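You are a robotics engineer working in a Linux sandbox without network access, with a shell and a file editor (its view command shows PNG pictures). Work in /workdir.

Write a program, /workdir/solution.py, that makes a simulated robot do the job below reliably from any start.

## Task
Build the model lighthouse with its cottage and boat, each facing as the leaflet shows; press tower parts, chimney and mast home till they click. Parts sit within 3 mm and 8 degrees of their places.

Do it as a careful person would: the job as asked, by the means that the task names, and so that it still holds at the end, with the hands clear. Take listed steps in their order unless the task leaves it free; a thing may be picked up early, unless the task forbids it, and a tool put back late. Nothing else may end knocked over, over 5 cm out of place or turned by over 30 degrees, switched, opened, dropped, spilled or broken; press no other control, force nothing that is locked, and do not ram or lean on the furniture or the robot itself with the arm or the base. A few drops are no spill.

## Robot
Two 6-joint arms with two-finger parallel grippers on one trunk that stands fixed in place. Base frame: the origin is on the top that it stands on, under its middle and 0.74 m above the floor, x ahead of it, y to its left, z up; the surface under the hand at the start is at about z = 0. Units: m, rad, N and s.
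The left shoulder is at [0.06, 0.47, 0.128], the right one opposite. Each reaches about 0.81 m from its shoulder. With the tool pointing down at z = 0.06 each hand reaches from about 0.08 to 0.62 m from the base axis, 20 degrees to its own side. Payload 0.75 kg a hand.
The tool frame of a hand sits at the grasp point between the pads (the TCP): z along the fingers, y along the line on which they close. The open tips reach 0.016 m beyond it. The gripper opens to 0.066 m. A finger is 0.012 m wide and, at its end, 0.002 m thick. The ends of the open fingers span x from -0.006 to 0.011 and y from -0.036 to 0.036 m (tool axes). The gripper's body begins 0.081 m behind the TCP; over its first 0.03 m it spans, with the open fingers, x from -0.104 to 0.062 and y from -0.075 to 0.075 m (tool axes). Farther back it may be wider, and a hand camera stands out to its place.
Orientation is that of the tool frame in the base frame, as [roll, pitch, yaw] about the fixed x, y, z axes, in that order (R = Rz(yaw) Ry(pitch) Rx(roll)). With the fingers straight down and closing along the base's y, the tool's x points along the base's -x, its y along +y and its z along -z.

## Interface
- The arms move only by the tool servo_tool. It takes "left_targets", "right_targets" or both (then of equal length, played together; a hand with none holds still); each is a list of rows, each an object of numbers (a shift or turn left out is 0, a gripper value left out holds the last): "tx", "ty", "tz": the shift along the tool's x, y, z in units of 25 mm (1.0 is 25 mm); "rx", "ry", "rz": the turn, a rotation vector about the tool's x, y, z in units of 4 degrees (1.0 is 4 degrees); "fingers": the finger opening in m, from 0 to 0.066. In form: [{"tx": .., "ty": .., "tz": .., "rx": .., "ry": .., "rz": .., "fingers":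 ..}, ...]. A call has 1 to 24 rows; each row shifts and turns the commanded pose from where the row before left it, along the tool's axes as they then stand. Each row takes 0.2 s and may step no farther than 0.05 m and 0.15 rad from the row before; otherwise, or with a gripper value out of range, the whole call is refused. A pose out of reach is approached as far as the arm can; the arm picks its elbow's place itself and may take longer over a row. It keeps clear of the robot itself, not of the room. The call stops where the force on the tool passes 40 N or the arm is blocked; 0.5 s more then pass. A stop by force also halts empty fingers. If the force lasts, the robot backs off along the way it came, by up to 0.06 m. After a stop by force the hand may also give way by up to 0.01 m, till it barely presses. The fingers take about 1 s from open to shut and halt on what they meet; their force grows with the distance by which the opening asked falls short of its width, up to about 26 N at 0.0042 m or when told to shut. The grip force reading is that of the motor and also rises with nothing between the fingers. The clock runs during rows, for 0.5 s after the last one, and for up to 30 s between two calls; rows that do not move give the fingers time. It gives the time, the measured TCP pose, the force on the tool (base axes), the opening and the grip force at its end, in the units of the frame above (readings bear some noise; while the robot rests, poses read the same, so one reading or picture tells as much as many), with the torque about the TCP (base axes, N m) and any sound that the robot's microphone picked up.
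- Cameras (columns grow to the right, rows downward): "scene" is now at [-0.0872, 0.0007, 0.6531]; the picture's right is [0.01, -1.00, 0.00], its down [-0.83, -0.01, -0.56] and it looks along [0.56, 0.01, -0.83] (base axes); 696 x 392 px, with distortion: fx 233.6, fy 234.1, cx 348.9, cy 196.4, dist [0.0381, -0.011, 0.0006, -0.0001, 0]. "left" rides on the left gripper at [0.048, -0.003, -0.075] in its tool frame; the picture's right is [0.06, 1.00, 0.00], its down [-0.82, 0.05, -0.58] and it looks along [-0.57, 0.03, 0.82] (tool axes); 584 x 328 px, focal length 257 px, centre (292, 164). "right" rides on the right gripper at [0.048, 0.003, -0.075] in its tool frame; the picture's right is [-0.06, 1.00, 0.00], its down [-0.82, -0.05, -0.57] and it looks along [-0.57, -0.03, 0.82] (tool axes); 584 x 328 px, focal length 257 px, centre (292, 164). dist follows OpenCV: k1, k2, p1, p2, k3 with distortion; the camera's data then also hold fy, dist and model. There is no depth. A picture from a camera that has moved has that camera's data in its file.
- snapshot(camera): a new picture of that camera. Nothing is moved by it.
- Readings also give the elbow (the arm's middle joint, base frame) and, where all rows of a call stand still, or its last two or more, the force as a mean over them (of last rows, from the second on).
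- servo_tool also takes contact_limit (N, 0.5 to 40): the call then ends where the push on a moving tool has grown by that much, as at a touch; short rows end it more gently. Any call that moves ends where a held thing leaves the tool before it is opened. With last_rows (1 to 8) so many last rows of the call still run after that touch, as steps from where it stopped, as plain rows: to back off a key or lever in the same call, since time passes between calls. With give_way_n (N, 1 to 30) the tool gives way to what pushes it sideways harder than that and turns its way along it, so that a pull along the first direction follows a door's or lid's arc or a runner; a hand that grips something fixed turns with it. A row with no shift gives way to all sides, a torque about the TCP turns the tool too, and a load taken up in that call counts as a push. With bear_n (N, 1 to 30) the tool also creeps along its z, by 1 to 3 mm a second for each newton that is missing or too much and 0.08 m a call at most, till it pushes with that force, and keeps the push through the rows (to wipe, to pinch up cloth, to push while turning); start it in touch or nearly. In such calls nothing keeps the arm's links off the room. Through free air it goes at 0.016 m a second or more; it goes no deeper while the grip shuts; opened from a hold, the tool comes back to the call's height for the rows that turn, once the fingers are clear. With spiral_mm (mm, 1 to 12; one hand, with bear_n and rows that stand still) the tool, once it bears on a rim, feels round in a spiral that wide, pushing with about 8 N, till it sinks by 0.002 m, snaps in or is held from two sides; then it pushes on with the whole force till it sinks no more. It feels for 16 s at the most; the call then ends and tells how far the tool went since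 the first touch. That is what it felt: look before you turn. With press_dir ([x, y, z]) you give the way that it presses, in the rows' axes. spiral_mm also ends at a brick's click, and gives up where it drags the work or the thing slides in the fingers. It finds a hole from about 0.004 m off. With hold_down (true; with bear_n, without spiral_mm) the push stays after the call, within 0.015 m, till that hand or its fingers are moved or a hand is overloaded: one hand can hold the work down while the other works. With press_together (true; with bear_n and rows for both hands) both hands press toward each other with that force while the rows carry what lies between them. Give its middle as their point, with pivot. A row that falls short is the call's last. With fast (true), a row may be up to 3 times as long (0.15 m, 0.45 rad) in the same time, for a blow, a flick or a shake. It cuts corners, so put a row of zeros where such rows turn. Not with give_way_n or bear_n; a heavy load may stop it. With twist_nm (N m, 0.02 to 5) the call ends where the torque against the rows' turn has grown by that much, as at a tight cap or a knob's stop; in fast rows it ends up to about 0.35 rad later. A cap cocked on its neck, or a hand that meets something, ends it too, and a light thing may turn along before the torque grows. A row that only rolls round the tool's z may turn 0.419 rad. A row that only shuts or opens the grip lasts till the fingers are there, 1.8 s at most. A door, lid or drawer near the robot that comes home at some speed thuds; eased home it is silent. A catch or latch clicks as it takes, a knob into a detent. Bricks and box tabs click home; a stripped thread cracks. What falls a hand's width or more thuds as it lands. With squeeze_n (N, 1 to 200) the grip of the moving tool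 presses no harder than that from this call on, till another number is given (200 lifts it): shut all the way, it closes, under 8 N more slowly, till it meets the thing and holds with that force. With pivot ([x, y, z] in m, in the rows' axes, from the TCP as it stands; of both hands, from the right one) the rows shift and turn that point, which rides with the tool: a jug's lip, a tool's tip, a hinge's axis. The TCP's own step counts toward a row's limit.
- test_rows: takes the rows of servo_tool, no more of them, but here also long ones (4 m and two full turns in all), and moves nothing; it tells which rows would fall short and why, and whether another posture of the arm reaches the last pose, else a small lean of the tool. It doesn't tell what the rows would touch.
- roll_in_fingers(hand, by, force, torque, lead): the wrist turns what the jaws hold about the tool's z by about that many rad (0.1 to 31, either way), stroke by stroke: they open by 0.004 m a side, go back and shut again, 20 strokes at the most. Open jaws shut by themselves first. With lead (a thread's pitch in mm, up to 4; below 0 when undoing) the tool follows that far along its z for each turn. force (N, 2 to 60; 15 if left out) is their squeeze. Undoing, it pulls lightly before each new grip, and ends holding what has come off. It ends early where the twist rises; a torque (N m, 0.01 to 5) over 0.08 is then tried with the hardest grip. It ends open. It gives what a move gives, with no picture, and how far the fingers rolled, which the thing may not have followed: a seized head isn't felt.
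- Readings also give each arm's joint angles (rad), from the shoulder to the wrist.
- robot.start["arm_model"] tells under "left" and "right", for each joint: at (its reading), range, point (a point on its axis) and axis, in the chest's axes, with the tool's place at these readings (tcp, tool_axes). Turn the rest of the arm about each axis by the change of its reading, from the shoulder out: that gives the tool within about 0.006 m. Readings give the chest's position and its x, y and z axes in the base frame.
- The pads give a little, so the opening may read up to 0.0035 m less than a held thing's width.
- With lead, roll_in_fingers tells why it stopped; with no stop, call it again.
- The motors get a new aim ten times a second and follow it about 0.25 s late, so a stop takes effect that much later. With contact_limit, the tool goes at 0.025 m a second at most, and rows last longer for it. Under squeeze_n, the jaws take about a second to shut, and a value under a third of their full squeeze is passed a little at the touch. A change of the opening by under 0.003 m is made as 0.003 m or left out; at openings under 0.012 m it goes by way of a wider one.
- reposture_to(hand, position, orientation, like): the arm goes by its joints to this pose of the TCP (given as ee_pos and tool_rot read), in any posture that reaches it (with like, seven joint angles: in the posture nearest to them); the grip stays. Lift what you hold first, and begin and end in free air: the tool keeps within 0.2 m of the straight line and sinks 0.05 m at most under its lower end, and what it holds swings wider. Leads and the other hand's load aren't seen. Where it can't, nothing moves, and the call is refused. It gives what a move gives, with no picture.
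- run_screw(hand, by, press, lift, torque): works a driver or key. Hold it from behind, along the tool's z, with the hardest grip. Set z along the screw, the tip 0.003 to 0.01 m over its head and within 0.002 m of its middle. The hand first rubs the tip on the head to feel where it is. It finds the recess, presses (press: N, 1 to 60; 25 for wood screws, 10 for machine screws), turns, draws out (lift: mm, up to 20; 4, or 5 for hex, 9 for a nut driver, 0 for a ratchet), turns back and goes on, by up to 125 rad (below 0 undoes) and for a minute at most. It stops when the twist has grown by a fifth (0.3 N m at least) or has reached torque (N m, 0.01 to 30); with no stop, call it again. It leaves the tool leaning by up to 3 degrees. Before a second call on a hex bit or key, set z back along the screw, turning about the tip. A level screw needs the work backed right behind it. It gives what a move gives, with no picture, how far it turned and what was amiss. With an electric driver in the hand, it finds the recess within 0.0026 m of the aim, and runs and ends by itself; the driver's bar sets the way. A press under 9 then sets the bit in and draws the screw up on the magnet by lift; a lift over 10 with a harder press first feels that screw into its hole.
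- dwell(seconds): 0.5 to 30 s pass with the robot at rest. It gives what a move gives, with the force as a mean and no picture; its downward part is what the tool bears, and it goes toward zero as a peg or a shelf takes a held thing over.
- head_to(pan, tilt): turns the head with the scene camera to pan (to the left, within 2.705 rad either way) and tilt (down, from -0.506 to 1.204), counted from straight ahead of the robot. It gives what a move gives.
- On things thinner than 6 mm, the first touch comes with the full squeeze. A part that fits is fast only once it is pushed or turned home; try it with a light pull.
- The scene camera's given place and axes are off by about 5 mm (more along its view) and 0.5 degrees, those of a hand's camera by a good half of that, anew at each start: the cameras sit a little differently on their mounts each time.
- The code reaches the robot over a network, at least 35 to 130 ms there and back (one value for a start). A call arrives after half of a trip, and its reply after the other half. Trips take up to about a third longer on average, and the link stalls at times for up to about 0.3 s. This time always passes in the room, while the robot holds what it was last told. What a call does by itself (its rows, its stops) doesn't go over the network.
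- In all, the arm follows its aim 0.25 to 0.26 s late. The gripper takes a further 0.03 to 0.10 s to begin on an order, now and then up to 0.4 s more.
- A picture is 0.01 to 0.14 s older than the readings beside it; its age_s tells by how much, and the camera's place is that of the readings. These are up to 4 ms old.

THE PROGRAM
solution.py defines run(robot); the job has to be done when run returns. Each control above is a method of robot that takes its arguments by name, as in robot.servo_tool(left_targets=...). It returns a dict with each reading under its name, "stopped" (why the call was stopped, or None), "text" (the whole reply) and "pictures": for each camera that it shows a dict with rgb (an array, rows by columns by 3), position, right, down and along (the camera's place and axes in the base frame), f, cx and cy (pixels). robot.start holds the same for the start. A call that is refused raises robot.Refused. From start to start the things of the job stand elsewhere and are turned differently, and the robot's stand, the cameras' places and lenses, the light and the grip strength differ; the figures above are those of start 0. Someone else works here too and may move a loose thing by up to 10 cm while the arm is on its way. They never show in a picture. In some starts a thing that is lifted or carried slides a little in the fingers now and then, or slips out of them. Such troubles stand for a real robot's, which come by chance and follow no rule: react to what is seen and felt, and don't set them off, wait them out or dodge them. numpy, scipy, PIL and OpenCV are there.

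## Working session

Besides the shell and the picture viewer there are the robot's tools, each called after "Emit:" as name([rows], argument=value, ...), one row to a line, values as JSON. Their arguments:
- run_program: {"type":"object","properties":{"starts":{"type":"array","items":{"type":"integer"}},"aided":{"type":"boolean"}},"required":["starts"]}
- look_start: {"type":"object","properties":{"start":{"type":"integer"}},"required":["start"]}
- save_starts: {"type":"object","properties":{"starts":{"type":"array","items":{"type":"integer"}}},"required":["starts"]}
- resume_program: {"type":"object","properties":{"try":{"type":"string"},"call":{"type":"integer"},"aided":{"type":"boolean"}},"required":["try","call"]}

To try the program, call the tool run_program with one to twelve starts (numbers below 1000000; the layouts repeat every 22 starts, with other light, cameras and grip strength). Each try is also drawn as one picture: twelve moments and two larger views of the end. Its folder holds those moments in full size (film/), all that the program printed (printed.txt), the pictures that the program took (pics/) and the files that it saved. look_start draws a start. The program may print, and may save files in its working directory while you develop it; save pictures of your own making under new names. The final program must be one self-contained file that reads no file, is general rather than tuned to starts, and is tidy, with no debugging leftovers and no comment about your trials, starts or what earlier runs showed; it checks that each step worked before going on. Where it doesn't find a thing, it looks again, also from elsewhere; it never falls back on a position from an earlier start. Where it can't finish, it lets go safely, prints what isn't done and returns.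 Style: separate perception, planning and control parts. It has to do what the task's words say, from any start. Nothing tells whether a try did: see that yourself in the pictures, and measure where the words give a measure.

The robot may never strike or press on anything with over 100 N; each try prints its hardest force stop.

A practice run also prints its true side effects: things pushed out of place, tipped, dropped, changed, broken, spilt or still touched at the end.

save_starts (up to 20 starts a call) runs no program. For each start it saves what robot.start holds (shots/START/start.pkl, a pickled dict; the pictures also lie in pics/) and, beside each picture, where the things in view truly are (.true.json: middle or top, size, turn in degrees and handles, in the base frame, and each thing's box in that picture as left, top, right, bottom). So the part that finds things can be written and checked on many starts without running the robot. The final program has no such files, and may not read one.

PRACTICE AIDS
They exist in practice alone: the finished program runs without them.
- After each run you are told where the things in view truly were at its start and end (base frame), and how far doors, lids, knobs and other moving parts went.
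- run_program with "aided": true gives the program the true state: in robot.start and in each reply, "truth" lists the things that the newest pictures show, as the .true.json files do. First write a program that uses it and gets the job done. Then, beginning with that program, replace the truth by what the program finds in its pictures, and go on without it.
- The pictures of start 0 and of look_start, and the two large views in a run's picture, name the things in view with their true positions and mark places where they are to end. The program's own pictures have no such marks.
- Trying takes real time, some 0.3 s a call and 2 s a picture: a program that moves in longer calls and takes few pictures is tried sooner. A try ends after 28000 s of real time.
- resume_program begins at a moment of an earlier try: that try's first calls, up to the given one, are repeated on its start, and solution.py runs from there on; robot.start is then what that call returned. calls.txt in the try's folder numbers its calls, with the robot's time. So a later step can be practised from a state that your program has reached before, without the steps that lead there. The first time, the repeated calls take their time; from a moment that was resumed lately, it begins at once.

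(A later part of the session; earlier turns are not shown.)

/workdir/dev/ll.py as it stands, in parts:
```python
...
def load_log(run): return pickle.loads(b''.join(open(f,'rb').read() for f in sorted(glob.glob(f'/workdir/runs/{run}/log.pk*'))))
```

Emit:
run_program(starts=[155,158,159,161,162,163,165,167,169,172,174,175])

```text
start 155: the program ran to its end; ended at 1458 s after 1173 calls; force stops 0; side effects: none; picture: runs/050_start155/film.png
truly, at the start (base frame, m): model island middle [0.506, 0.002, 0.02], turned 94.0 degrees; model beacon middle [0.651, -0.278, 0.02], turned 97.0 degrees; model cottage middle [0.587, 0.195, 0.022], turned -168.0 degrees; cottage roof middle [0.493, 0.344, 0.023], turned 55.0 degrees; model fishing boat middle [0.576, 0.365, 0.018], turned 53.0 degrees; wheelhouse middle [0.635, 0.374, 0.014], turned 168.0 degrees; tower foot middle [0.448, -0.23, 0.028], turned 82.0 degrees; wide red tower ring middle [0.561, -0.372, 0.026], turned 97.0 degrees; wide white tower ring middle [0.636, -0.202, 0.026], turned 97.0 degrees; narrow red tower ring middle [0.546, -0.288, 0.026], turned 97.0 degrees; narrow white tower ring middle [0.66, -0.355, 0.026], turned 97.0 degrees; tower gallery middle [0.462, -0.384, 0.015], turned 97.0 degrees; lantern glass middle [0.452, -0.305, 0.023], turned 97.0 degrees; lantern dome middle [0.541, -0.208, 0.024], turned 97.0 degrees; model chimney middle [0.393, 0.086, 0.007], turned 103.0 degrees; model mast middle [0.64, 0.21, 0.036], turned 90.0 degrees
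truly, at the end (base frame, m): model island middle [0.505, 0.002, 0.02], turned 94.0 degrees; model cottage middle [0.47, 0.025, 0.047], turned 94.0 degrees; cottage roof middle [0.47, 0.025, 0.077], turned 94.0 degrees; model fishing boat middle [0.544, 0.069, 0.03], turned 94.0 degrees; wheelhouse middle [0.545, 0.05, 0.044], turned 94.0 degrees; tower foot middle [0.492, -0.065, 0.054], turned 95.0 degrees; wide red tower ring middle [0.492, -0.065, 0.09], turned 131.0 degrees; wide white tower ring middle [0.492, -0.065, 0.124], turned 122.0 degrees; narrow red tower ring middle [0.492, -0.065, 0.158], turned 121.0 degrees; narrow white tower ring middle [0.492, -0.065, 0.193], turned 124.0 degrees; tower gallery middle [0.492, -0.065, 0.216], turned 61.0 degrees; lantern glass middle [0.492, -0.065, 0.238], turned 28.0 degrees; lantern dome middle [0.492, -0.065, 0.27], turned 79.0 degrees; model chimney middle [0.469, 0.042, 0.095], turned 105.0 degrees; model mast middle [0.543, 0.082, 0.066], turned 64.0 degrees; blue t-shirt middle [0.301, -0.555, 0.039], its own corners (two of the hem, then the upper outer ends) [[0.297, -0.478, 0.007], [0.328, -0.561, 0.002], [0.201, -0.575, 0.001], [0.373, -0.499, 0.003]], the middle of its top edge [0.226, -0.616, 0.007], 15% lying open
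Trying again: the wide white ring isn't where it was
The model is built.
calls 1173 real 2115

start 158: the program ran to its end; ended at 2651 s after 1818 calls; force stops 0; side effects: none; picture: runs/050_start158/film.png
truly, at the start (base frame, m): model island middle [0.446, -0.046, 0.02], turned -93.0 degrees; model beacon middle [0.642, -0.357, 0.02], turned 88.0 degrees; model cottage middle [0.459, 0.157, 0.022], turned 10.0 degrees; cottage roof middle [0.667, 0.23, 0.023], turned -68.0 degrees; model fishing boat middle [0.57, 0.306, 0.018], turned 130.0 degrees; wheelhouse middle [0.465, 0.257, 0.014], turned -128.0 degrees; tower foot middle [0.45, -0.278, 0.028], turned 73.0 degrees; wide red tower ring middle [0.539, -0.436, 0.026], turned 88.0 degrees; wide white tower ring middle [0.64, -0.28, 0.026], turned 88.0 degrees; narrow red tower ring middle [0.537, -0.351, 0.026], turned 88.0 degrees; tower gallery middle [0.439, -0.433, 0.015], turned 88.0 degrees; lantern glass middle [0.442, -0.353, 0.023], turned 88.0 degrees; lantern dome middle [0.545, -0.271, 0.024], turned 88.0 degrees; model chimney middle [0.708, 0.067, 0.007], turned -155.0 degrees; model mast middle [0.64, 0.16, 0.036], turned 90.0 degrees; lighthouse leaflet middle [0.205, -0.085, 0.133], turned 80.0 degrees
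truly, at the end (base frame, m): model island middle [0.445, -0.046, 0.02], turned -92.0 degrees; model cottage middle [0.478, -0.073, 0.047], turned -92.0 degrees; cottage roof middle [0.477, -0.073, 0.077], turned -92.0 degrees; model fishing boat middle [0.399, -0.108, 0.03], turned -92.0 degrees; wheelhouse middle [0.4, -0.089, 0.044], turned -92.0 degrees; tower foot middle [0.466, 0.019, 0.054], turned -93.0 degrees; wide red tower ring middle [0.466, 0.019, 0.09], turned 97.0 degrees; wide white tower ring middle [0.466, 0.019, 0.124], turned 108.0 degrees; narrow red tower ring middle [0.466, 0.019, 0.158], turned 77.0 degrees; narrow white tower ring middle [0.466, 0.019, 0.192], turned 99.0 degrees; tower gallery middle [0.466, 0.019, 0.216], turned 19.0 degrees; lantern glass middle [0.466, 0.019, 0.238], turned 14.0 degrees; lantern dome middle [0.466, 0.019, 0.27], turned 33.0 degrees; model chimney middle [0.477, -0.09, 0.095], turned -179.0 degrees; model mast middle [0.399, -0.121, 0.066], turned 37.0 degrees; blue t-shirt middle [0.301, -0.605, 0.039], its own corners (two of the hem, then the upper outer ends) [[0.297, -0.528, 0.007], [0.328, -0.611, 0.002], [0.201, -0.625, 0.001], [0.373, -0.549, 0.003]], the middle of its top edge [0.226, -0.666, 0.007], 15% lying open
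Trying again: the dome isn't where it was
The model is built.
calls 1818 real 3958

start 159: the program ran to its end; ended at 1854 s after 1415 calls; force stops 0; side effects: none; picture: runs/050_start159/film.png
truly, at the start (base frame, m): model island middle [0.52, -0.01, 0.02], turned 90.0 degrees; model beacon middle [0.63, -0.29, 0.02], turned 93.0 degrees; model cottage middle [0.394, 0.029, 0.018], turned 145.0 degrees; cottage roof middle [0.49, 0.336, 0.023], turned -166.0 degrees; model fishing boat middle [0.618, 0.373, 0.018], turned -97.0 degrees; wheelhouse middle [0.607, 0.276, 0.014], turned -60.0 degrees; tower foot middle [0.431, -0.228, 0.028], turned 78.0 degrees; wide red tower ring middle [0.534, -0.378, 0.026], turned 93.0 degrees; wide white tower ring middle [0.621, -0.213, 0.026], turned 93.0 degrees; narrow red tower ring middle [0.525, -0.293, 0.026], turned 93.0 degrees; narrow white tower ring middle [0.634, -0.368, 0.026], turned 93.0 degrees; tower gallery middle [0.434, -0.383, 0.015], turned 93.0 degrees; lantern glass middle [0.43, -0.303, 0.023], turned 93.0 degrees; lantern dome middle [0.526, -0.213, 0.024], turned 93.0 degrees; model chimney middle [0.621, 0.063, 0.007], turned -138.0 degrees; model mast middle [0.64, 0.21, 0.036], turned 90.0 degrees
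truly, at the end (base frame, m): model island middle [0.519, -0.01, 0.02], turned 90.0 degrees; model cottage middle [0.485, 0.016, 0.047], turned 90.0 degrees; cottage roof middle [0.485, 0.016, 0.077], turned 90.0 degrees; model fishing boat middle [0.562, 0.054, 0.03], turned 91.0 degrees; wheelhouse middle [0.562, 0.036, 0.044], turned -179.0 degrees; tower foot middle [0.501, -0.076, 0.054], turned 90.0 degrees; wide red tower ring middle [0.501, -0.076, 0.09], turned 132.0 degrees; wide white tower ring middle [0.501, -0.076, 0.124], turned 113.0 degrees; narrow red tower ring middle [0.501, -0.076, 0.158], turned 82.0 degrees; narrow white tower ring middle [0.501, -0.076, 0.192], turned 104.0 degrees; tower gallery middle [0.501, -0.076, 0.216], turned 172.0 degrees; lantern glass middle [0.501, -0.076, 0.238], turned 59.0 degrees; lantern dome middle [0.501, -0.076, 0.27], turned 61.0 degrees; model chimney middle [0.485, 0.033, 0.095], turned 70.0 degrees; model mast middle [0.562, 0.067, 0.066], turned 80.0 degrees; blue t-shirt middle [0.301, -0.555, 0.039], its own corners (two of the hem, then the upper outer ends) [[0.297, -0.478, 0.007], [0.328, -0.561, 0.002], [0.201, -0.575, 0.001], [0.373, -0.499, 0.003]], the middle of its top edge [0.226, -0.616, 0.007], 15% lying open
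The model is built.
calls 1415 real 2877

start 161: the program ran to its end; ended at 1568 s after 1203 calls; force stops 0; side effects: none; picture: runs/050_start161/film.png
truly, at the start (base frame, m): model island middle [0.489, -0.002, 0.02], turned 96.0 degrees; model beacon middle [0.65, -0.295, 0.02], turned 86.0 degrees; model cottage middle [0.554, 0.199, 0.022], turned -164.0 degrees; cottage roof middle [0.598, 0.268, 0.023], turned -14.0 degrees; model fishing boat middle [0.57, 0.374, 0.018], turned 175.0 degrees; wheelhouse middle [0.474, 0.283, 0.014], turned 7.0 degrees; tower foot middle [0.46, -0.211, 0.028], turned 71.0 degrees; wide red tower ring middle [0.545, -0.372, 0.026], turned 86.0 degrees; wide white tower ring middle [0.65, -0.218, 0.026], turned 86.0 degrees; narrow red tower ring middle [0.545, -0.287, 0.026], turned 86.0 degrees; narrow white tower ring middle [0.645, -0.373, 0.026], turned 86.0 degrees; tower gallery middle [0.445, -0.366, 0.015], turned 86.0 degrees; lantern glass middle [0.45, -0.286, 0.023], turned 86.0 degrees; lantern dome middle [0.555, -0.207, 0.024], turned 86.0 degrees; model chimney middle [0.405, 0.166, 0.01], turned 106.0 degrees; model mast middle [0.619, 0.217, 0.036], turned 90.0 degrees
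truly, at the end (base frame, m): model island middle [0.489, -0.002, 0.02], turned 96.0 degrees; model cottage middle [0.452, 0.021, 0.047], turned 96.0 degrees; cottage roof middle [0.452, 0.021, 0.077], turned 96.0 degrees; model fishing boat middle [0.524, 0.067, 0.03], turned 96.0 degrees; wheelhouse middle [0.526, 0.048, 0.044], turned 6.0 degrees; tower foot middle [0.478, -0.069, 0.054], turned 96.0 degrees; wide red tower ring middle [0.478, -0.069, 0.09], turned 102.0 degrees; wide white tower ring middle [0.478, -0.069, 0.124], turned 131.0 degrees; narrow red tower ring middle [0.478, -0.069, 0.158], turned 113.0 degrees; narrow white tower ring middle [0.478, -0.069, 0.192], turned 124.0 degrees; tower gallery middle [0.478, -0.069, 0.215], turned 54.0 degrees; lantern glass middle [0.478, -0.069, 0.238], turned 62.0 degrees; lantern dome middle [0.478, -0.069, 0.27], turned 62.0 degrees; model chimney middle [0.45, 0.038, 0.095], turned 178.0 degrees; model mast middle [0.523, 0.08, 0.066], turned 86.0 degrees; blue t-shirt middle [0.301, -0.555, 0.039], its own corners (two of the hem, then the upper outer ends) [[0.297, -0.478, 0.007], [0.328, -0.561, 0.002], [0.201, -0.575, 0.001], [0.373, -0.499, 0.003]], the middle of its top edge [0.226, -0.616, 0.007], 15% lying open
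Trying again: the wide white ring isn't where it was
The model is built.
calls 1203 real 2297

start 162: the program ran to its end; ended at 1626 s after 1238 calls; force stops 0; side effects: none; picture: runs/050_start162/film.png
truly, at the start (base frame, m): model island middle [0.504, -0.027, 0.02], turned 179.0 degrees; model beacon middle [0.622, -0.345, 0.02], turned 87.0 degrees; model cottage middle [0.414, 0.214, 0.022], turned 68.0 degrees; cottage roof middle [0.424, 0.323, 0.023], turned -8.0 degrees; model fishing boat middle [0.547, 0.299, 0.018], turned -15.0 degrees; wheelhouse middle [0.477, 0.215, 0.014], turned 137.0 degrees; tower foot middle [0.43, -0.263, 0.028], turned 72.0 degrees; wide red tower ring middle [0.518, -0.423, 0.026], turned 87.0 degrees; wide white tower ring middle [0.62, -0.267, 0.026], turned 87.0 degrees; narrow red tower ring middle [0.517, -0.338, 0.026], turned 87.0 degrees; narrow white tower ring middle [0.618, -0.422, 0.026], turned 87.0 degrees; tower gallery middle [0.418, -0.418, 0.015], turned 87.0 degrees; lantern glass middle [0.422, -0.338, 0.023], turned 87.0 degrees; lantern dome middle [0.526, -0.258, 0.024], turned 87.0 degrees; model chimney middle [0.539, 0.074, 0.007], turned 28.0 degrees; model mast middle [0.64, 0.16, 0.036], turned 90.0 degrees
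truly, at the end (base frame, m): model island middle [0.504, -0.027, 0.02], turned 179.0 degrees; model cottage middle [0.477, -0.06, 0.047], turned 179.0 degrees; cottage roof middle [0.477, -0.06, 0.077], turned 179.0 degrees; model fishing boat middle [0.441, 0.017, 0.03], turned 179.0 degrees; wheelhouse middle [0.459, 0.017, 0.044], turned 89.0 degrees; tower foot middle [0.57, -0.047, 0.054], turned -180.0 degrees; wide red tower ring middle [0.57, -0.047, 0.09], turned 76.0 degrees; wide white tower ring middle [0.57, -0.047, 0.124], turned 76.0 degrees; narrow red tower ring middle [0.57, -0.047, 0.158], turned 27.0 degrees; narrow white tower ring middle [0.57, -0.047, 0.192], turned -163.0 degrees; tower gallery middle [0.57, -0.047, 0.215], turned -4.0 degrees; lantern glass middle [0.57, -0.047, 0.238], turned -155.0 degrees; lantern dome middle [0.57, -0.047, 0.27], turned -171.0 degrees; model chimney middle [0.46, -0.059, 0.095], turned 98.0 degrees; model mast middle [0.428, 0.018, 0.066], turned 69.0 degrees; blue t-shirt middle [0.301, -0.605, 0.039], its own corners (two of the hem, then the upper outer ends) [[0.297, -0.528, 0.007], [0.328, -0.611, 0.002], [0.201, -0.625, 0.001], [0.373, -0.549, 0.003]], the middle of its top edge [0.226, -0.666, 0.007], 15% lying open
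The model is built.
calls 1238 real 2344

start 163: the program ran to its end; ended at 2158 s after 1177 calls; force stops 0; side effects: none; picture: runs/050_start163/film.png
truly, at the start (base frame, m): model island middle [0.516, -0.018, 0.02], turned 14.0 degrees; model beacon middle [0.631, -0.293, 0.02], turned 95.0 degrees; model cottage middle [0.449, 0.21, 0.022], turned 99.0 degrees; cottage roof middle [0.432, 0.348, 0.023], turned -93.0 degrees; model fishing boat middle [0.531, 0.311, 0.018], turned 0.0 degrees; wheelhouse middle [0.632, 0.236, 0.014], turned 97.0 degrees; tower foot middle [0.431, -0.237, 0.028], turned 80.0 degrees; wide red tower ring middle [0.539, -0.384, 0.026], turned 95.0 degrees; wide white tower ring middle [0.62, -0.217, 0.026], turned 95.0 degrees; narrow red tower ring middle [0.527, -0.3, 0.026], turned 95.0 degrees; narrow white tower ring middle [0.638, -0.371, 0.026], turned 95.0 degrees; tower gallery middle [0.439, -0.392, 0.015], turned 95.0 degrees; lantern glass middle [0.432, -0.312, 0.023], turned 95.0 degrees; lantern dome middle [0.525, -0.219, 0.024], turned 95.0 degrees; model chimney middle [0.601, 0.11, 0.007], turned -58.0 degrees; model mast middle [0.644, 0.206, 0.036], turned 89.0 degrees
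truly, at the end (base frame, m): model island middle [0.515, -0.018, 0.02], turned 14.0 degrees; model beacon middle [0.447, -0.017, 0.232], turned 148.0 degrees; model cottage middle [0.447, 0.21, 0.022], turned 99.0 degrees; cottage roof middle [0.431, 0.349, 0.023], turned -93.0 degrees; model fishing boat middle [0.53, 0.312, 0.018], turned 0.0 degrees; wheelhouse middle [0.627, 0.237, 0.014], turned 90.0 degrees; tower foot middle [0.447, -0.017, 0.054], turned 16.0 degrees; wide red tower ring middle [0.447, -0.017, 0.09], turned 149.0 degrees; wide white tower ring middle [0.447, -0.018, 0.124], turned 119.0 degrees; narrow red tower ring middle [0.447, -0.018, 0.158], turned 149.0 degrees; narrow white tower ring middle [0.447, -0.018, 0.192], turned 148.0 degrees; tower gallery middle [0.447, -0.018, 0.215], turned 177.0 degrees; lantern glass middle [0.432, -0.313, 0.023], turned 95.0 degrees; lantern dome middle [0.524, -0.22, 0.024], turned 95.0 degrees; model chimney middle [0.601, 0.11, 0.007], turned -58.0 degrees; model mast middle [0.667, 0.485, 0.032], turned 139.0 degrees
Trying again: the fingers don't get hold of the glass
Trying again: the fingers don't get hold of the glass
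Trying again: no arm can bring the glass to its place
Trying again: the fingers don't get hold of the glass
Trying again: the fingers don't get hold of the glass
Trying again: the fingers don't get hold of the glass
Trying again: the fingers don't get hold of the glass
Trying again: the fingers don't get hold of the glass
Trying again: the fingers don't get hold of the glass
Trying again: the fingers don't get hold of the glass
Trying again: the fingers don't get down to the glass
Trying again: the left arm can't reach so far
Trying again: the fingers don't get down to the glass
Trying again: no arm can bring the glass to its place
Trying again: the glass isn't where it was
Trying again: the glass isn't where it was
Trying again: the fingers don't get hold of the glass
Trying again: the fingers don't get down to the glass
Trying again: the glass isn't where it was
Giving up: the glass can't be got into its place.
Not done: glass, dome, cottage, roof, chimney, boat, wheelhouse, mast.
calls 1177 real 3597

start 165: the program ran to its end; ended at 1414 s after 1114 calls; force stops 0; side effects: none; picture: runs/050_start165/film.png
truly, at the start (base frame, m): model island middle [0.52, -0.017, 0.02], turned 87.0 degrees; model beacon middle [0.616, -0.304, 0.02], turned 86.0 degrees; model cottage middle [0.45, 0.183, 0.022], turned -86.0 degrees; cottage roof middle [0.461, 0.304, 0.023], turned -107.0 degrees; model fishing boat middle [0.651, 0.381, 0.018], turned 143.0 degrees; wheelhouse middle [0.666, 0.254, 0.014], turned -46.0 degrees; tower foot middle [0.426, -0.22, 0.028], turned 71.0 degrees; wide red tower ring middle [0.511, -0.381, 0.026], turned 86.0 degrees; wide white tower ring middle [0.616, -0.227, 0.026], turned 86.0 degrees;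 narrow red tower ring middle [0.511, -0.296, 0.026], turned 86.0 degrees; narrow white tower ring middle [0.611, -0.382, 0.026], turned 86.0 degrees; tower gallery middle [0.411, -0.374, 0.015], turned 86.0 degrees; lantern glass middle [0.416, -0.295, 0.023], turned 86.0 degrees; lantern dome middle [0.521, -0.216, 0.024], turned 86.0 degrees; model chimney middle [0.408, 0.109, 0.007], turned 80.0 degrees; model mast middle [0.64, 0.21, 0.036], turned 90.0 degrees
truly, at the end (base frame, m): model island middle [0.52, -0.017, 0.02], turned 87.0 degrees; model cottage middle [0.487, 0.011, 0.047], turned 88.0 degrees; cottage roof middle [0.487, 0.01, 0.077], turned 88.0 degrees; model fishing boat middle [0.565, 0.045, 0.03], turned 87.0 degrees; wheelhouse middle [0.564, 0.027, 0.044], turned -93.0 degrees; tower foot middle [0.499, -0.082, 0.054], turned 87.0 degrees; wide red tower ring middle [0.499, -0.082, 0.09], turned 144.0 degrees; wide white tower ring middle [0.499, -0.082, 0.124], turned 114.0 degrees; narrow red tower ring middle [0.499, -0.082, 0.158], turned 145.0 degrees; narrow white tower ring middle [0.499, -0.082, 0.193], turned 125.0 degrees; tower gallery middle [0.499, -0.082, 0.216], turned -175.0 degrees; lantern glass middle [0.499, -0.082, 0.238], turned 62.0 degrees; lantern dome middle [0.499, -0.082, 0.27], turned 63.0 degrees; model chimney middle [0.487, 0.027, 0.095], turned 178.0 degrees; model mast middle [0.566, 0.058, 0.066], turned 77.0 degrees; blue t-shirt middle [0.301, -0.555, 0.039], its own corners (two of the hem, then the upper outer ends) [[0.297, -0.478, 0.007], [0.328, -0.561, 0.002], [0.201, -0.575, 0.001], [0.373, -0.499, 0.003]], the middle of its top edge [0.226, -0.616, 0.007], 15% lying open
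The model is built.
calls 1114 real 2128

start 167: the program ran to its end; ended at 2266 s after 1609 calls; force stops 0; side effects: none; picture: runs/050_start167/film.png
truly, at the start (base frame, m): model island middle [0.503, 0.001, 0.02], turned -18.0 degrees; model beacon middle [0.631, -0.28, 0.02], turned 90.0 degrees; model cottage middle [0.577, 0.206, 0.022], turned 106.0 degrees; cottage roof middle [0.442, 0.284, 0.023], turned 57.0 degrees; model fishing boat middle [0.58, 0.369, 0.018], turned -112.0 degrees; wheelhouse middle [0.611, 0.294, 0.014], turned -166.0 degrees; tower foot middle [0.436, -0.208, 0.028], turned 75.0 degrees; wide red tower ring middle [0.532, -0.363, 0.026], turned 90.0 degrees; wide white tower ring middle [0.626, -0.203, 0.026], turned 90.0 degrees; narrow red tower ring middle [0.526, -0.278, 0.026], turned 90.0 degrees; narrow white tower ring middle [0.632, -0.358, 0.026], turned 90.0 degrees; tower gallery middle [0.432, -0.363, 0.015], turned 90.0 degrees; lantern glass middle [0.432, -0.283, 0.023], turned 90.0 degrees; lantern dome middle [0.531, -0.198, 0.024], turned 90.0 degrees; model chimney middle [0.667, 0.156, 0.011], turned 6.0 degrees; model mast middle [0.64, 0.21, 0.036], turned 90.0 degrees
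truly, at the end (base frame, m): model island middle [0.502, 0.001, 0.02], turned -18.0 degrees; model cottage middle [0.537, 0.025, 0.047], turned -18.0 degrees; cottage roof middle [0.537, 0.026, 0.077], turned -18.0 degrees; model fishing boat middle [0.55, -0.06, 0.03], turned -18.0 degrees; wheelhouse middle [0.532, -0.055, 0.044], turned 72.0 degrees; tower foot middle [0.445, 0.038, 0.054], turned -18.0 degrees; wide red tower ring middle [0.445, 0.038, 0.09], turned 30.0 degrees; wide white tower ring middle [0.445, 0.038, 0.124], turned 81.0 degrees; narrow red tower ring middle [0.445, 0.038, 0.158], turned 69.0 degrees; narrow white tower ring middle [0.445, 0.038, 0.192], turned 93.0 degrees; tower gallery middle [0.445, 0.038, 0.216], turned 35.0 degrees; lantern glass middle [0.445, 0.038, 0.238], turned 14.0 degrees; lantern dome middle [0.445, 0.038, 0.27], turned 23.0 degrees; model chimney middle [0.553, 0.021, 0.095], turned 124.0 degrees; model mast middle [0.563, -0.064, 0.066], turned 34.0 degrees; blue t-shirt middle [0.301, -0.555, 0.039], its own corners (two of the hem, then the upper outer ends) [[0.297, -0.478, 0.007], [0.328, -0.561, 0.002], [0.201, -0.575, 0.001], [0.373, -0.499, 0.003]], the middle of its top edge [0.226, -0.616, 0.007], 15% lying open
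The model is built.
calls 1609 real 3613

start 169: the program ran to its end; ended at 1510 s after 609 calls; force stops 0; side effects: lh ring on the floor; picture: runs/050_start169/film.png
truly, at the start (base frame, m): model island middle [0.57, -0.06, 0.02], turned 90.0 degrees; model beacon middle [0.685, -0.344, 0.02], turned 87.0 degrees; model cottage middle [0.462, 0.169, 0.022], turned -70.0 degrees; cottage roof middle [0.471, 0.312, 0.023], turned -34.0 degrees; model fishing boat middle [0.574, 0.209, 0.018], turned -177.0 degrees; wheelhouse middle [0.492, 0.232, 0.014], turned -112.0 degrees; tower foot middle [0.495, -0.261, 0.028], turned 72.0 degrees; wide red tower ring middle [0.581, -0.421, 0.026], turned 87.0 degrees; wide white tower ring middle [0.685, -0.267, 0.026], turned 87.0 degrees; narrow red tower ring middle [0.581, -0.336, 0.026], turned 87.0 degrees; narrow white tower ring middle [0.681, -0.422, 0.026], turned 87.0 degrees; tower gallery middle [0.481, -0.416, 0.015], turned 87.0 degrees; lantern glass middle [0.486, -0.336, 0.023], turned 87.0 degrees; lantern dome middle [0.59, -0.257, 0.024], turned 87.0 degrees; model chimney middle [0.562, 0.079, 0.007], turned -42.0 degrees; model mast middle [0.69, 0.16, 0.036], turned 90.0 degrees
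truly, at the end (base frame, m): model island middle [0.57, -0.06, 0.02], turned 90.0 degrees; model beacon middle [0.661, -0.342, 0.012], turned 53.0 degrees; model cottage middle [0.462, 0.169, 0.022], turned -70.0 degrees; cottage roof middle [0.471, 0.312, 0.023], turned -34.0 degrees; model fishing boat middle [0.574, 0.209, 0.018], turned -177.0 degrees; wheelhouse middle [0.492, 0.232, 0.014], turned -112.0 degrees; tower foot middle [0.551, -0.126, 0.054], turned 90.0 degrees; wide white tower ring middle [0.681, -0.283, 0.026], turned 86.0 degrees; narrow red tower ring middle [0.577, -0.35, 0.026], turned 86.0 degrees; narrow white tower ring middle [0.685, -0.438, 0.026], turned 64.0 degrees; tower gallery middle [0.476, -0.427, 0.015], turned 86.0 degrees; lantern glass middle [0.481, -0.348, 0.023], turned 86.0 degrees; lantern dome middle [0.586, -0.272, 0.024], turned 87.0 degrees; model chimney middle [0.562, 0.079, 0.007], turned -42.0 degrees; model mast middle [0.69, 0.16, 0.036], turned 90.0 degrees; blue t-shirt middle [0.351, -0.605, 0.039], its own corners (two of the hem, then the upper outer ends) [[0.347, -0.528, 0.007], [0.378, -0.611, 0.002], [0.251, -0.625, 0.001], [0.423, -0.549, 0.003]], the middle of its top edge [0.276, -0.666, 0.007], 15% lying open
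Trying again: stopped in row 2 (right hand): the held thing left the tool; the commanded pose is now the measured one
Giving up: the wide red ring isn't to be found.
Not done: wide red ring, wide white ring, narrow red ring, narrow white ring, gallery, beacon, glass, dome, cottage, roof, chimney, boat, wheelhouse, mast.
calls 609 real 2164

start 172: the program ran to its end; ended at 1573 s after 1209 calls; force stops 0; side effects: none; picture: runs/050_start172/film.png
truly, at the start (base frame, m): model island middle [0.507, 0.039, 0.02], turned 159.0 degrees; model beacon middle [0.605, -0.237, 0.02], turned 88.0 degrees; model cottage middle [0.453, 0.261, 0.022], turned 100.0 degrees; cottage roof middle [0.556, 0.428, 0.023], turned 12.0 degrees; model fishing boat middle [0.568, 0.349, 0.018], turned 5.0 degrees; wheelhouse middle [0.514, 0.291, 0.014], turned -65.0 degrees; tower foot middle [0.413, -0.159, 0.028], turned 73.0 degrees; wide red tower ring middle [0.503, -0.317, 0.026], turned 88.0 degrees; wide white tower ring middle [0.603, -0.16, 0.026], turned 88.0 degrees; narrow red tower ring middle [0.5, -0.232, 0.026], turned 88.0 degrees; narrow white tower ring middle [0.603, -0.315, 0.026], turned 88.0 degrees; tower gallery middle [0.403, -0.314, 0.015], turned 88.0 degrees; lantern glass middle [0.405, -0.234, 0.023], turned 88.0 degrees; lantern dome middle [0.508, -0.152, 0.024], turned 88.0 degrees; model chimney middle [0.486, 0.185, 0.006], turned -102.0 degrees; model mast middle [0.648, 0.261, 0.036], turned 90.0 degrees
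truly, at the end (base frame, m): model island middle [0.507, 0.039, 0.02], turned 158.0 degrees; model cottage middle [0.47, 0.016, 0.047], turned 159.0 degrees; cottage roof middle [0.47, 0.016, 0.077], turned 160.0 degrees; model fishing boat middle [0.463, 0.102, 0.03], turned 158.0 degrees; wheelhouse middle [0.48, 0.095, 0.044], turned -112.0 degrees; tower foot middle [0.562, -0.002, 0.054], turned 157.0 degrees; wide red tower ring middle [0.562, -0.002, 0.09], turned 35.0 degrees; wide white tower ring middle [0.562, -0.002, 0.124], turned 69.0 degrees; narrow red tower ring middle [0.562, -0.002, 0.158], turned 14.0 degrees; narrow white tower ring middle [0.562, -0.002, 0.193], turned 40.0 degrees; tower gallery middle [0.562, -0.002, 0.216], turned -6.0 degrees; lantern glass middle [0.562, -0.002, 0.238], turned -3.0 degrees; lantern dome middle [0.562, -0.002, 0.27], turned 14.0 degrees; model chimney middle [0.454, 0.022, 0.095], turned 87.0 degrees; model mast middle [0.451, 0.107, 0.066], turned 69.0 degrees; blue t-shirt middle [0.301, -0.505, 0.039], its own corners (two of the hem, then the upper outer ends) [[0.297, -0.428, 0.007], [0.328, -0.511, 0.002], [0.201, -0.525, 0.001], [0.373, -0.449, 0.003]], the middle of its top edge [0.226, -0.566, 0.007], 15% lying open
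The model is built.
calls 1209 real 2361

start 174: the program ran to its end; ended at 1968 s after 1383 calls; force stops 0; side effects: none; picture: runs/050_start174/film.png
truly, at the start (base frame, m): model island middle [0.526, -0.002, 0.02], turned 12.0 degrees; model beacon middle [0.666, -0.266, 0.02], turned 92.0 degrees; model cottage middle [0.42, 0.143, 0.018], turned -27.0 degrees; cottage roof middle [0.544, 0.372, 0.023], turned 144.0 degrees; model fishing boat middle [0.632, 0.427, 0.018], turned -138.0 degrees; wheelhouse middle [0.587, 0.302, 0.014], turned 167.0 degrees; tower foot middle [0.47, -0.199, 0.028], turned 77.0 degrees; wide red tower ring middle [0.569, -0.352, 0.026], turned 92.0 degrees; wide white tower ring middle [0.659, -0.189, 0.026], turned 92.0 degrees; narrow red tower ring middle [0.561, -0.267, 0.026], turned 92.0 degrees; narrow white tower ring middle [0.668, -0.344, 0.026], turned 92.0 degrees; tower gallery middle [0.469, -0.354, 0.015], turned 92.0 degrees; lantern glass middle [0.467, -0.274, 0.023], turned 92.0 degrees; lantern dome middle [0.564, -0.187, 0.024], turned 92.0 degrees; model chimney middle [0.571, 0.161, 0.007], turned 46.0 degrees; model mast middle [0.64, 0.26, 0.036], turned 90.0 degrees
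truly, at the end (base frame, m): model island middle [0.526, -0.002, 0.02], turned 12.0 degrees; model cottage middle [0.544, 0.037, 0.047], turned 13.0 degrees; cottage roof middle [0.545, 0.037, 0.077], turned 13.0 degrees; model fishing boat middle [0.597, -0.03, 0.03], turned 11.0 degrees; wheelhouse middle [0.578, -0.034, 0.044], turned 101.0 degrees; tower foot middle [0.458, 0.001, 0.054], turned 13.0 degrees; wide red tower ring middle [0.458, 0.001, 0.09], turned 103.0 degrees; wide white tower ring middle [0.458, 0.001, 0.124], turned 113.0 degrees; narrow red tower ring middle [0.458, 0.001, 0.158], turned 84.0 degrees; narrow white tower ring middle [0.458, 0.001, 0.192], turned 103.0 degrees; tower gallery middle [0.458, 0.001, 0.216], turned 34.0 degrees; lantern glass middle [0.458, 0.001, 0.238], turned 33.0 degrees; lantern dome middle [0.458, 0.001, 0.27], turned 74.0 degrees; model chimney middle [0.561, 0.041, 0.095], turned 108.0 degrees; model mast middle [0.61, -0.028, 0.066], turned 3.0 degrees; blue t-shirt middle [0.301, -0.505, 0.039], its own corners (two of the hem, then the upper outer ends) [[0.297, -0.428, 0.007], [0.328, -0.511, 0.002], [0.201, -0.525, 0.001], [0.373, -0.449, 0.003]], the middle of its top edge [0.226, -0.566, 0.007], 15% lying open
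Trying again: the cottage isn't where it was
The model is built.
calls 1383 real 3141

start 175: the program ran to its end; ended at 1943 s after 1391 calls; force stops 0; side effects: none; picture: runs/050_start175/film.png
truly, at the start (base frame, m): model island middle [0.494, 0.003, 0.02], turned 94.0 degrees; model beacon middle [0.617, -0.303, 0.02], turned 90.0 degrees; model cottage middle [0.653, 0.105, 0.018], turned -36.0 degrees; cottage roof middle [0.479, 0.379, 0.023], turned -86.0 degrees; model fishing boat middle [0.57, 0.362, 0.018], turned 106.0 degrees; wheelhouse middle [0.586, 0.286, 0.014], turned -7.0 degrees; tower foot middle [0.421, -0.232, 0.028], turned 75.0 degrees; wide red tower ring middle [0.517, -0.386, 0.026], turned 90.0 degrees; wide white tower ring middle [0.611, -0.226, 0.026], turned 90.0 degrees; narrow red tower ring middle [0.512, -0.301, 0.026], turned 90.0 degrees; narrow white tower ring middle [0.617, -0.381, 0.026], turned 90.0 degrees; tower gallery middle [0.417, -0.387, 0.015], turned 90.0 degrees; lantern glass middle [0.417, -0.307, 0.023], turned 90.0 degrees; lantern dome middle [0.516, -0.221, 0.024], turned 90.0 degrees; model chimney middle [0.678, 0.037, 0.007], turned -176.0 degrees; model mast middle [0.642, 0.218, 0.036], turned 90.0 degrees
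truly, at the end (base frame, m): model island middle [0.494, 0.003, 0.02], turned 94.0 degrees; model cottage middle [0.459, 0.027, 0.047], turned 94.0 degrees; cottage roof middle [0.458, 0.027, 0.077], turned 94.0 degrees; model fishing boat middle [0.533, 0.07, 0.03], turned 94.0 degrees; wheelhouse middle [0.534, 0.051, 0.044], turned 4.0 degrees; tower foot middle [0.48, -0.064, 0.054], turned 94.0 degrees; wide red tower ring middle [0.48, -0.064, 0.09], turned 124.0 degrees; wide white tower ring middle [0.48, -0.064, 0.124], turned 120.0 degrees; narrow red tower ring middle [0.48, -0.064, 0.158], turned 95.0 degrees; narrow white tower ring middle [0.48, -0.064, 0.192], turned 118.0 degrees; tower gallery middle [0.48, -0.064, 0.216], turned 174.0 degrees; lantern glass middle [0.48, -0.064, 0.238], turned 175.0 degrees; lantern dome middle [0.48, -0.064, 0.27], turned 67.0 degrees; model chimney middle [0.457, 0.044, 0.095], turned 82.0 degrees; model mast middle [0.532, 0.083, 0.066], turned 80.0 degrees; blue t-shirt middle [0.301, -0.555, 0.039], its own corners (two of the hem, then the upper outer ends) [[0.297, -0.478, 0.007], [0.328, -0.561, 0.002], [0.201, -0.575, 0.001], [0.373, -0.499, 0.003]], the middle of its top edge [0.226, -0.616, 0.007], 15% lying open
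The model is built.
calls 1391 real 2918
```

```bash
cd /workdir; python3 dev/sm.py 050_start163 | cut -c1-230 | sed -n 1,45p; echo; python3 dev/sm.py 050_start169 | cut -c1-200 | head -14
```

```text
# 050_start163
  2 survey_table  
  38 search ['glass']  
  51 examine glass   0.41 0.63 True
  57 examine foot   0.87 m-0 0.82 m25 m2939 True
  71 foot R20 > 20 x2 p15  snap
  130 wrr R20 > 20 x1 p18  holde@134:.27 snap
  184 wwr R20 > 20 x1 p15  holde@188:.16! holde@191:.14! holde@195:.16! holde@200:.23! snap
  237 nrr R25 > 25 x1 p0  holde@241:.29 holde@244:.24! holde@248:.21! holde@253:.39
  289 inspect nrr   True [0.1 -0.3 1.4 | 0.2 -0.3 0.0]
  296 press again nrr  
  296 nrr R30 top x1 p15  snap
  329 nwr R30 > 29 x1 p0  holde@340:.27 holde@345:.38
  373 inspect nwr   True [-0.2 -0.3 1.3 | 0.2 -0.5 0.0]
  380 press again nwr  
  380 nwr R35 top x1 p15  snap
  413 gallery R30 > 29 x1 p0 
  459 inspect gallery   True [-0.2 0.2 1.6 | 0.6 -0.1 -0.0]
  467 press again gallery  
  467 gallery R40 top x1 p18  pop snap snap
  504 beacon R35 > 34 x1 p0  holde@511:.13! holde@515:.12! holde@520:.15!
  552 inspect beacon   True [-0.3 -0.2 0.9 | -0.7 -0.5 -0.0] [-0.3 -0.2 0.9 | -0.7 -0.5 -0.0]
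  561 glass L42 pinch   glass@577:.29 [T579 the fingers don't get hold of the glass]
  579 back off  
  586 examine glass   0.47 0.39 True
  597 glass L42 pinch   [T619 the fingers don't get hold of the glass]
  619 back off  
  626 examine glass   0.56 0.60 True [T632 no arm can bring the glass to its place]
  632 examine glass   0.46 0.46 True
  638 glass L42 pinch   glass@654:.31 [T657 the fingers don't get hold of the glass]
  657 back off  
  664 examine glass   0.40 0.55 True
  670 glass L43   [T690 the fingers don't get hold of the glass]
  690 back off  
  697 examine glass   0.35 0.55 True
  704 glass L61   glass@711:.23 glass@715:.34 [T726 the fingers don't get hold of the glass]
  726 back off  
  733 examine glass   0.37 0.58 True
  740 glass L41   [T759 the fingers don't get hold of the glass]
  759 back off  
  766 examine glass   0.35 0.58 True
  773 glass L42 pinch   glass@784:.20 glass@789:.14 [T791 the fingers don't get hold of the glass]
  791 back off  
  798 examine glass   0.46 0.54 True
  804 glass L34   glass@808:.20 glass@811:.35 glass@820:.29 [T828 the fingers don't get hold of the glass]

# 050_start169
  2 survey_table  
  39 examine foot   0.68 m508 0.70 m497 m489 m1195 True
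  53 foot R20 > 20 x1 p18  snap
  115 wrr R20   [T133 stopped in row 2 (right hand): the held thing left the tool; the comma]
  133 back off   thud
  141 examine wrr   st@144:.27 nrr@144:.10! nwr@144:.06! beaco@144:.00! holde@144:.25! 0.00 st@147:.33 nrr@147:.19! nwr@147:.03! galle@147:.34 glass@147:.16 0.24 st@152:.21 nrr@152:.04 nwr@152:.01! gl
  152 search ['wrr']   nrr@155:.07! galle@155:.19! glass@155:.13 beaco@155:.00! holde@155:.13!
  155 examine nrr   glass@158:.19 nwr@158:.24! holde@158:.00! 0.61 True
  158 examine beacon   holde@161:.04! 0.64 holde@164:.13! wwr@164:.00! nwr@164:.02! 0.71 True
  164 examine gallery   glass@167:.10! 0.63 True st@170:.26 nwr@170:.02 holde@170:.26
  170 examine wrr   0.28 0.40 False st@182:.26 nwr@182:.07! glass@182:.14 holde@182:.19!
  182 examine nwr   st@185:.31 holde@185:.07! 0.73 True
  185 examine wrr   0.03 0.02 False st@197:.00
```

```bash
cd /workdir && grep -n "== .* pick wide red" runs/050_start169/log.txt; sed -n '/pick wide red/,/back off/p' runs/050_start169/log.txt | cut -c1-170 | head -60
```

```text
103:== 115 pick wide red ring right exact w50 lean 20 at [ 0.581 -0.426  0.026] q [0.08 0.51 1.57 0.01 0.73 0.09]
== 115 pick wide red ring right exact w50 lean 20 at [ 0.581 -0.426  0.026] q [0.08 0.51 1.57 0.01 0.73 0.09]
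    116 grip e[-2.4 -1.9 -7.9] lag 2 -42 0 3 -6 1 F 9 7 -4 op 64.6 
    118 travel e[-0.2 1.0 -1.1] lag -3 -32 -2 3 -3 0 F 14 0 -1 op 64.6 
  look 119 r st 0.96 nrr 0.82 nwr 0.75 wrr 0.72 
    120 creep e[-0.5 0.2 1.0] lag -2 -6 0 0 -8 1 F -2 1 4 op 64.6 
    121 creep e[0.5 0.1 1.0] lag 0 -5 0 -4 -5 4 F 1 1 4 op 64.6 
  look 122 r st 0.95 nrr 0.82 nwr 0.72 wrr 0.77 
    123 creep e[-0.4 -1.2 0.2] lag 1 -5 0 -3 -7 9 F 3 -0 4 op 64.6 
    124 creep e[0.0 -1.5 0.9] lag 2 -2 -5 1 -1 -5 F 2 -1 4 op 64.6 
    125 creep e[-0.3 -1.4 -0.4] lag 3 -5 -2 2 -6 -2 F 0 -1 4 op 64.6 
  look 126 r st 0.92 nrr 0.82 nwr 0.74 wrr 0.79 
    127 creep e[0.5 -0.2 0.5] lag 2 -4 0 1 -7 -1 F 2 -0 5 op 64.6 
    128 creep e[-0.4 -0.2 0.5] lag 3 -2 -3 0 -6 0 F 1 -0 4 op 64.6 
    129 creep e[0.1 -0.1 -0.2] lag 3 -3 -3 0 -5 1 F 1 -0 4 op 64.6 
    130 creep e[0.2 -0.2 -0.0] lag 4 -3 -2 -2 -4 4 F 2 -1 4 op 64.6 
  look 131 r st 0.92 nrr 0.84 nwr 0.73 holde 0.94 wrr 0.77 
    132 creep e[-0.3 0.1 -0.3] lag 3 -3 -3 0 -5 1 F 1 -0 4 op 64.6 
  !! 133 stopped in row 2 (right hand): the held thing left the tool; the commanded pose is now the measured one thud
TROUBLE 133 stopped in row 2 (right hand): the held thing left the tool; the commanded pose is now the measured one
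== 133 back off
```

```bash
cd /workdir && sed -n '/== 133 back off/,+12p' runs/050_start169/log.txt | cut -c1-170; grep -E "^ *13[1-4]\b" runs/050_start169/calls.txt | cut -c1-400; python3 -c "
import cv2,numpy as np
a=[cv2.imread('runs/050_start169/v%04d.jpg'%n) for n in (131,144)]
cv2.imwrite('pics/a.png',np.vstack(a))
import sys; sys.path.append('dev'); import ll
s,L=ll.load_log('050_start169'); L=[l for l in L if l[2] is not None]
for l in L[131:135]: print(l[0],l[1],{k:v for k,v in l[2].items() if k.startswith('right') or k in('time','heard')})
"
```

```text
== 133 back off
  !! 134  thud
    135 cmd e[-1.1 -0.1 -0.4] lag 0 -19 -6 2 -4 -4 F -1 -0 -1 op 0.0 
    136 grip e[-0.4 -0.5 -0.4] lag 0 -19 -7 5 0 -7 F 4 -0 -0 op 66.0 
    137 creep e[-3.2 0.3 -6.4] lag 0 -33 -9 -1 -6 0 F -0 -0 -6 op 66.0 
    138 creep e[-1.6 0.4 -4.1] lag 0 -35 -12 -1 -2 0 F 4 1 -5 op 66.0 
    139 creep e[-0.3 -0.2 -2.0] lag -1 -36 -11 3 -1 -6 F 2 -0 -7 op 66.0 
    140 creep e[-0.6 0.9 -0.6] lag -1 -33 -15 -3 2 6 F 3 1 -5 op 66.0 
== 141 examine wide red ring [ 0.579 -0.426  0.026]
    143 travel e[-1.7 1.1 0.1] lag -3 -3 -18 1 7 -4 F -11 1 -2 op 66.0 
  look 144 r st 0.27 nrr 0.10! nwr 0.06! beaco 0.00! holde 0.25! 
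  recognised 0.00 False
    146 travel e[-0.9 1.5 -0.1] lag -4 -8 -12 4 3 -4 F -10 2 0 op 66.0 
131 241.0 s snapshot
132 242.5 s servo_tool
133 244.2 s servo_tool
134 245.0 s reposture_to
servo_tool {'right_targets': [{'tx': 0.05119312412243726, 'ty': -0.00654304258611349, 'tz': 0.1030050617730105, 'rx': -0.011092324396062614, 'ry': -0.00510826322039079, 'rz': 0.003292832763728053}]} {'time': 242.5, 'right_ee_pos': [0.5821, -0.4258, 0.0244], 'right_tool_rot': [3.101, 0.327, 3.122], 'right_contact_force': [1.0, -0.4, 4.1], 'right_wrist_torque': [-0.06, 0.25, 0.05], 'right_opening': 0.0646, 'right_finger_force': 0.1, 'right_joint angles': [0.082, 0.51, 0.0, 1.576, 0.01, 0.728, 0.087], 'right_elbow': [0.2579, -0.4541, 0.3609], "right joints allow a turn about the tool's z of": [2.967, -3.142]}
servo_tool {'right_targets': [{'tx': 0.0, 'ty': 0.0, 'tz': -2.220446049250313e-15, 'rx': 0.0, 'ry': 0.0, 'rz': 0.0, 'fingers': 0.0}, {'tx': 0.0, 'ty': 0.0, 'tz': 0.0, 'rx': 0.0, 'ry': 0.0, 'rz': 0.0}]} {'time': 244.2, 'right_ee_pos': [0.5824, -0.4235, 0.0236], 'right_tool_rot': [3.099, 0.331, 3.126], 'right_contact_force': [5.9, 0.8, 0.8], 'right_mean force': [0.75, -0.12, 4.16], 'right_wrist_torque': [0.09, 0.25, -0.04], 'right_opening': 0.0, 'right_finger_force': 17.4, 'right_joint angles': [0.086, 0.51, 0.0, 1.58, 0.014, 0.719, 0.084], 'right_elbow': [0.258, -0.4528, 0.3611], "right joints allow a turn about the tool's z of": [2.967, -3.142], 'heard': 'thud'}
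reposture_to {'hand': 'right', 'position': [0.5863002579910676, -0.42316739537510306, 0.03584752042422493], 'like': [0.08507177272367104, 0.49044374562023335, 0.0, 1.572591475922322, 0.014769568073418057, 0.7196191207549661, 0.08407971850426758], 'orientation': [3.0962658785128276, 0.3563697426150316, 3.125078639207886]} {'time': 245.0, 'right_ee_pos': [0.5822, -0.4235, 0.0235], 'right_tool_rot': [3.099, 0.33, 3.126], 'right_contact_force': [0.6, 0.2, -1.7], 'right_wrist_torque': [0.13, -0.26, -0.06], 'right_opening': 0.0, 'right_finger_force': 17.3, 'right_joint angles': [0.086, 0.51, 0.0, 1.58, 0.014, 0.721, 0.084], 'right_elbow': [0.258, -0.4528, 0.3611], 'heard': 'thud'}
servo_tool {'right_targets': [{'tx': 0.21026384192820213, 'ty': -0.022716255991326317, 'tz': 0.2700766505943486, 'rx': 0.023142775298323516, 'ry': 0.24239324053424038, 'rz': 0.0023703569117395937}, {'tx': -0.10334105654464576, 'ty': 0.011199833111810165, 'tz': -0.13633600455272288, 'rx': -0.011571387649161798, 'ry': -0.12119662026711944, 'rz': -0.0011851784558697433}, {'tx': -0.10347745165733002, 'ty': 0.011213644025045433, 'tz': -0.13641662978187585, 'rx': -0.011571387649161838, 'ry': -0.12119662026712054, 'rz': -0.0011851784558698144}]} {'time': 246.2, 'right_ee_pos': [0.5813, -0.4236, 0.0232], 'right_tool_rot': [3.1, 0.326, 3.124], 'right_contact_force': [-1.2, -0.2, -1.2], 'right_wrist_torque': [0.11, -0.1, -0.05], 'right_opening': 0.0, 'right_finger_force': 17.4, 'right_joint angles': [0.086, 0.51, 0.0, 1.58, 0.012, 0.724, 0.087], 'right_elbow': [0.258, -0.4528, 0.3611], "right joints allow a turn about the tool's z of": [2.967, -3.142]}
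```

View /workdir/pics/a.png

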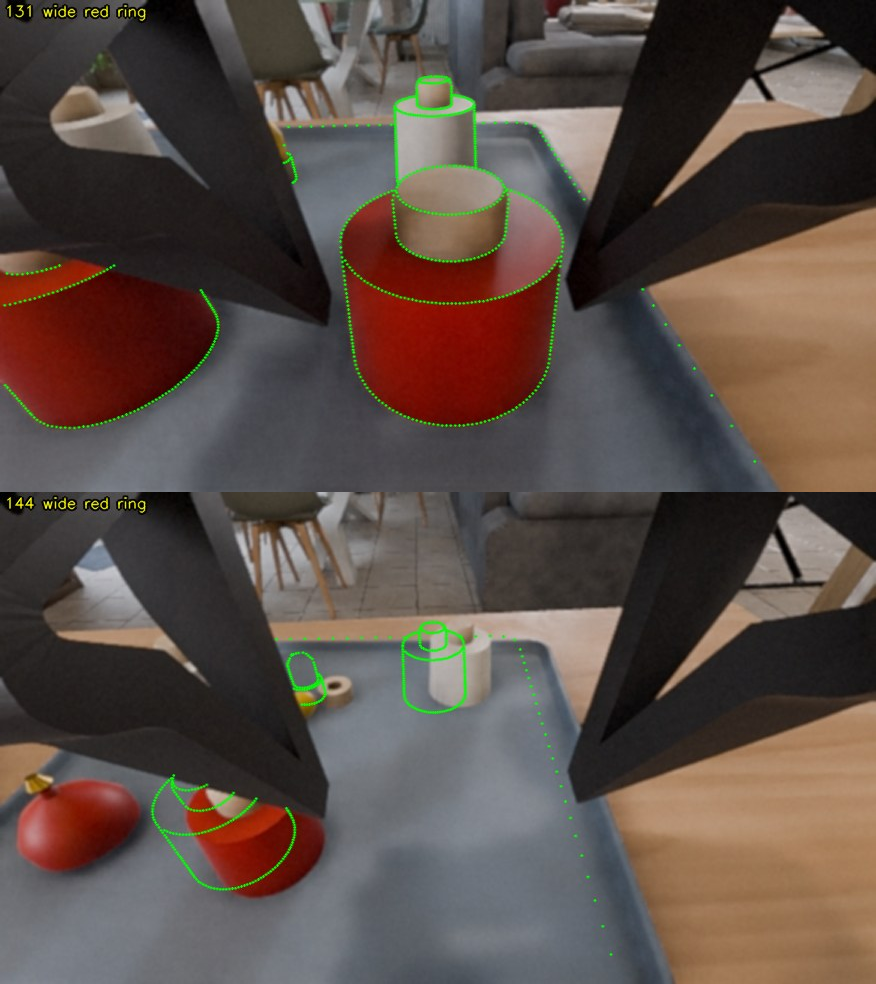

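```bash
cd /workdir && cat > solution.py <<'EOF'
import numpy as np
def run(robot):
    def show(tag,r):
        T={t['name']:t for t in r.get('truth') or []}; t=T.get('wide red tower ring') or next((v for k,v in T.items() if 'wide red' in k),None)
        print(tag,r['time'],'op',r['right_opening'],'f',r['right_finger_force'],r['right_ee_pos'],t and (t['centre'],t['tilt']),r.get('stopped'),r.get('heard'))
    show('start',robot.start)
    for op in (0.056,0.052,0.049,0.046,0.042,0.036,0):
        show(op,robot.servo_tool(right_targets=[{'fingers':op},{}]))
EOF
```

```text
(no output)
```

Emit:
resume_program(try="050_start169", call=132, aided=true)

```text
start 169: the program ran to its end; ended at 250 s after 7 calls; force stops 0; side effects: lh ring is still touched; picture: runs/051_start169/film.png
truly, at the start (base frame, m): model island middle [0.57, -0.06, 0.02], turned 90.0 degrees; model beacon middle [0.685, -0.344, 0.02], turned 87.0 degrees; model cottage middle [0.462, 0.169, 0.022], turned -70.0 degrees; cottage roof middle [0.471, 0.312, 0.023], turned -34.0 degrees; model fishing boat middle [0.574, 0.209, 0.018], turned -177.0 degrees; wheelhouse middle [0.492, 0.232, 0.014], turned -112.0 degrees; tower foot middle [0.495, -0.261, 0.028], turned 72.0 degrees; wide red tower ring middle [0.581, -0.421, 0.026], turned 87.0 degrees; wide white tower ring middle [0.685, -0.267, 0.026], turned 87.0 degrees; narrow red tower ring middle [0.581, -0.336, 0.026], turned 87.0 degrees; narrow white tower ring middle [0.681, -0.422, 0.026], turned 87.0 degrees; tower gallery middle [0.481, -0.416, 0.015], turned 87.0 degrees; lantern glass middle [0.486, -0.336, 0.023], turned 87.0 degrees; lantern dome middle [0.59, -0.257, 0.024], turned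 87.0 degrees; model chimney middle [0.562, 0.079, 0.007], turned -42.0 degrees; model mast middle [0.69, 0.16, 0.036], turned 90.0 degrees
truly, at the end (base frame, m): model island middle [0.57, -0.06, 0.02], turned 90.0 degrees; model beacon middle [0.685, -0.344, 0.02], turned 87.0 degrees; model cottage middle [0.462, 0.169, 0.022], turned -70.0 degrees; cottage roof middle [0.471, 0.312, 0.023], turned -34.0 degrees; model fishing boat middle [0.574, 0.209, 0.018], turned -177.0 degrees; wheelhouse middle [0.492, 0.232, 0.014], turned -112.0 degrees; tower foot middle [0.551, -0.126, 0.054], turned 90.0 degrees; wide red tower ring middle [0.581, -0.42, 0.026], turned 87.0 degrees; wide white tower ring middle [0.685, -0.267, 0.026], turned 87.0 degrees; narrow red tower ring middle [0.581, -0.336, 0.026], turned 87.0 degrees; narrow white tower ring middle [0.681, -0.422, 0.026], turned 87.0 degrees; tower gallery middle [0.481, -0.416, 0.015], turned 87.0 degrees; lantern glass middle [0.486, -0.336, 0.023], turned 87.0 degrees; lantern dome middle [0.59, -0.257, 0.024], turned 87.0 degrees; model chimney middle [0.562, 0.079, 0.007], turned -42.0 degrees; model mast middle [0.69, 0.16, 0.036], turned 90.0 degrees
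start 242.5 op 0.0646 f 0.1 [0.5819, -0.426, 0.0244] ([0.581, -0.421, 0.026], 0) None None
0.056 243.6 op 0.0557 f 0.1 [0.582, -0.4245, 0.0234] ([0.581, -0.421, 0.026], 0) None None
0.052 244.6 op 0.0523 f 1.9 [0.5824, -0.4242, 0.0236] ([0.582, -0.42, 0.026], 0) None None
0.049 245.8 op 0.0514 f 16.1 [0.5823, -0.4242, 0.0234] ([0.582, -0.42, 0.026], 0) None None
0.046 246.9 op 0.0511 f 30.6 [0.5822, -0.4243, 0.0233] ([0.581, -0.42, 0.026], 0) None None
0.042 247.9 op 0.0511 f 30.5 [0.5822, -0.4242, 0.0233] ([0.581, -0.42, 0.026], 0) None None
0.036 248.9 op 0.0511 f 30.6 [0.5822, -0.4242, 0.0233] ([0.581, -0.42, 0.026], 0) None None
0 249.9 op 0.0511 f 30.1 [0.5822, -0.4242, 0.0233] ([0.581, -0.42, 0.026], 0) None None
```

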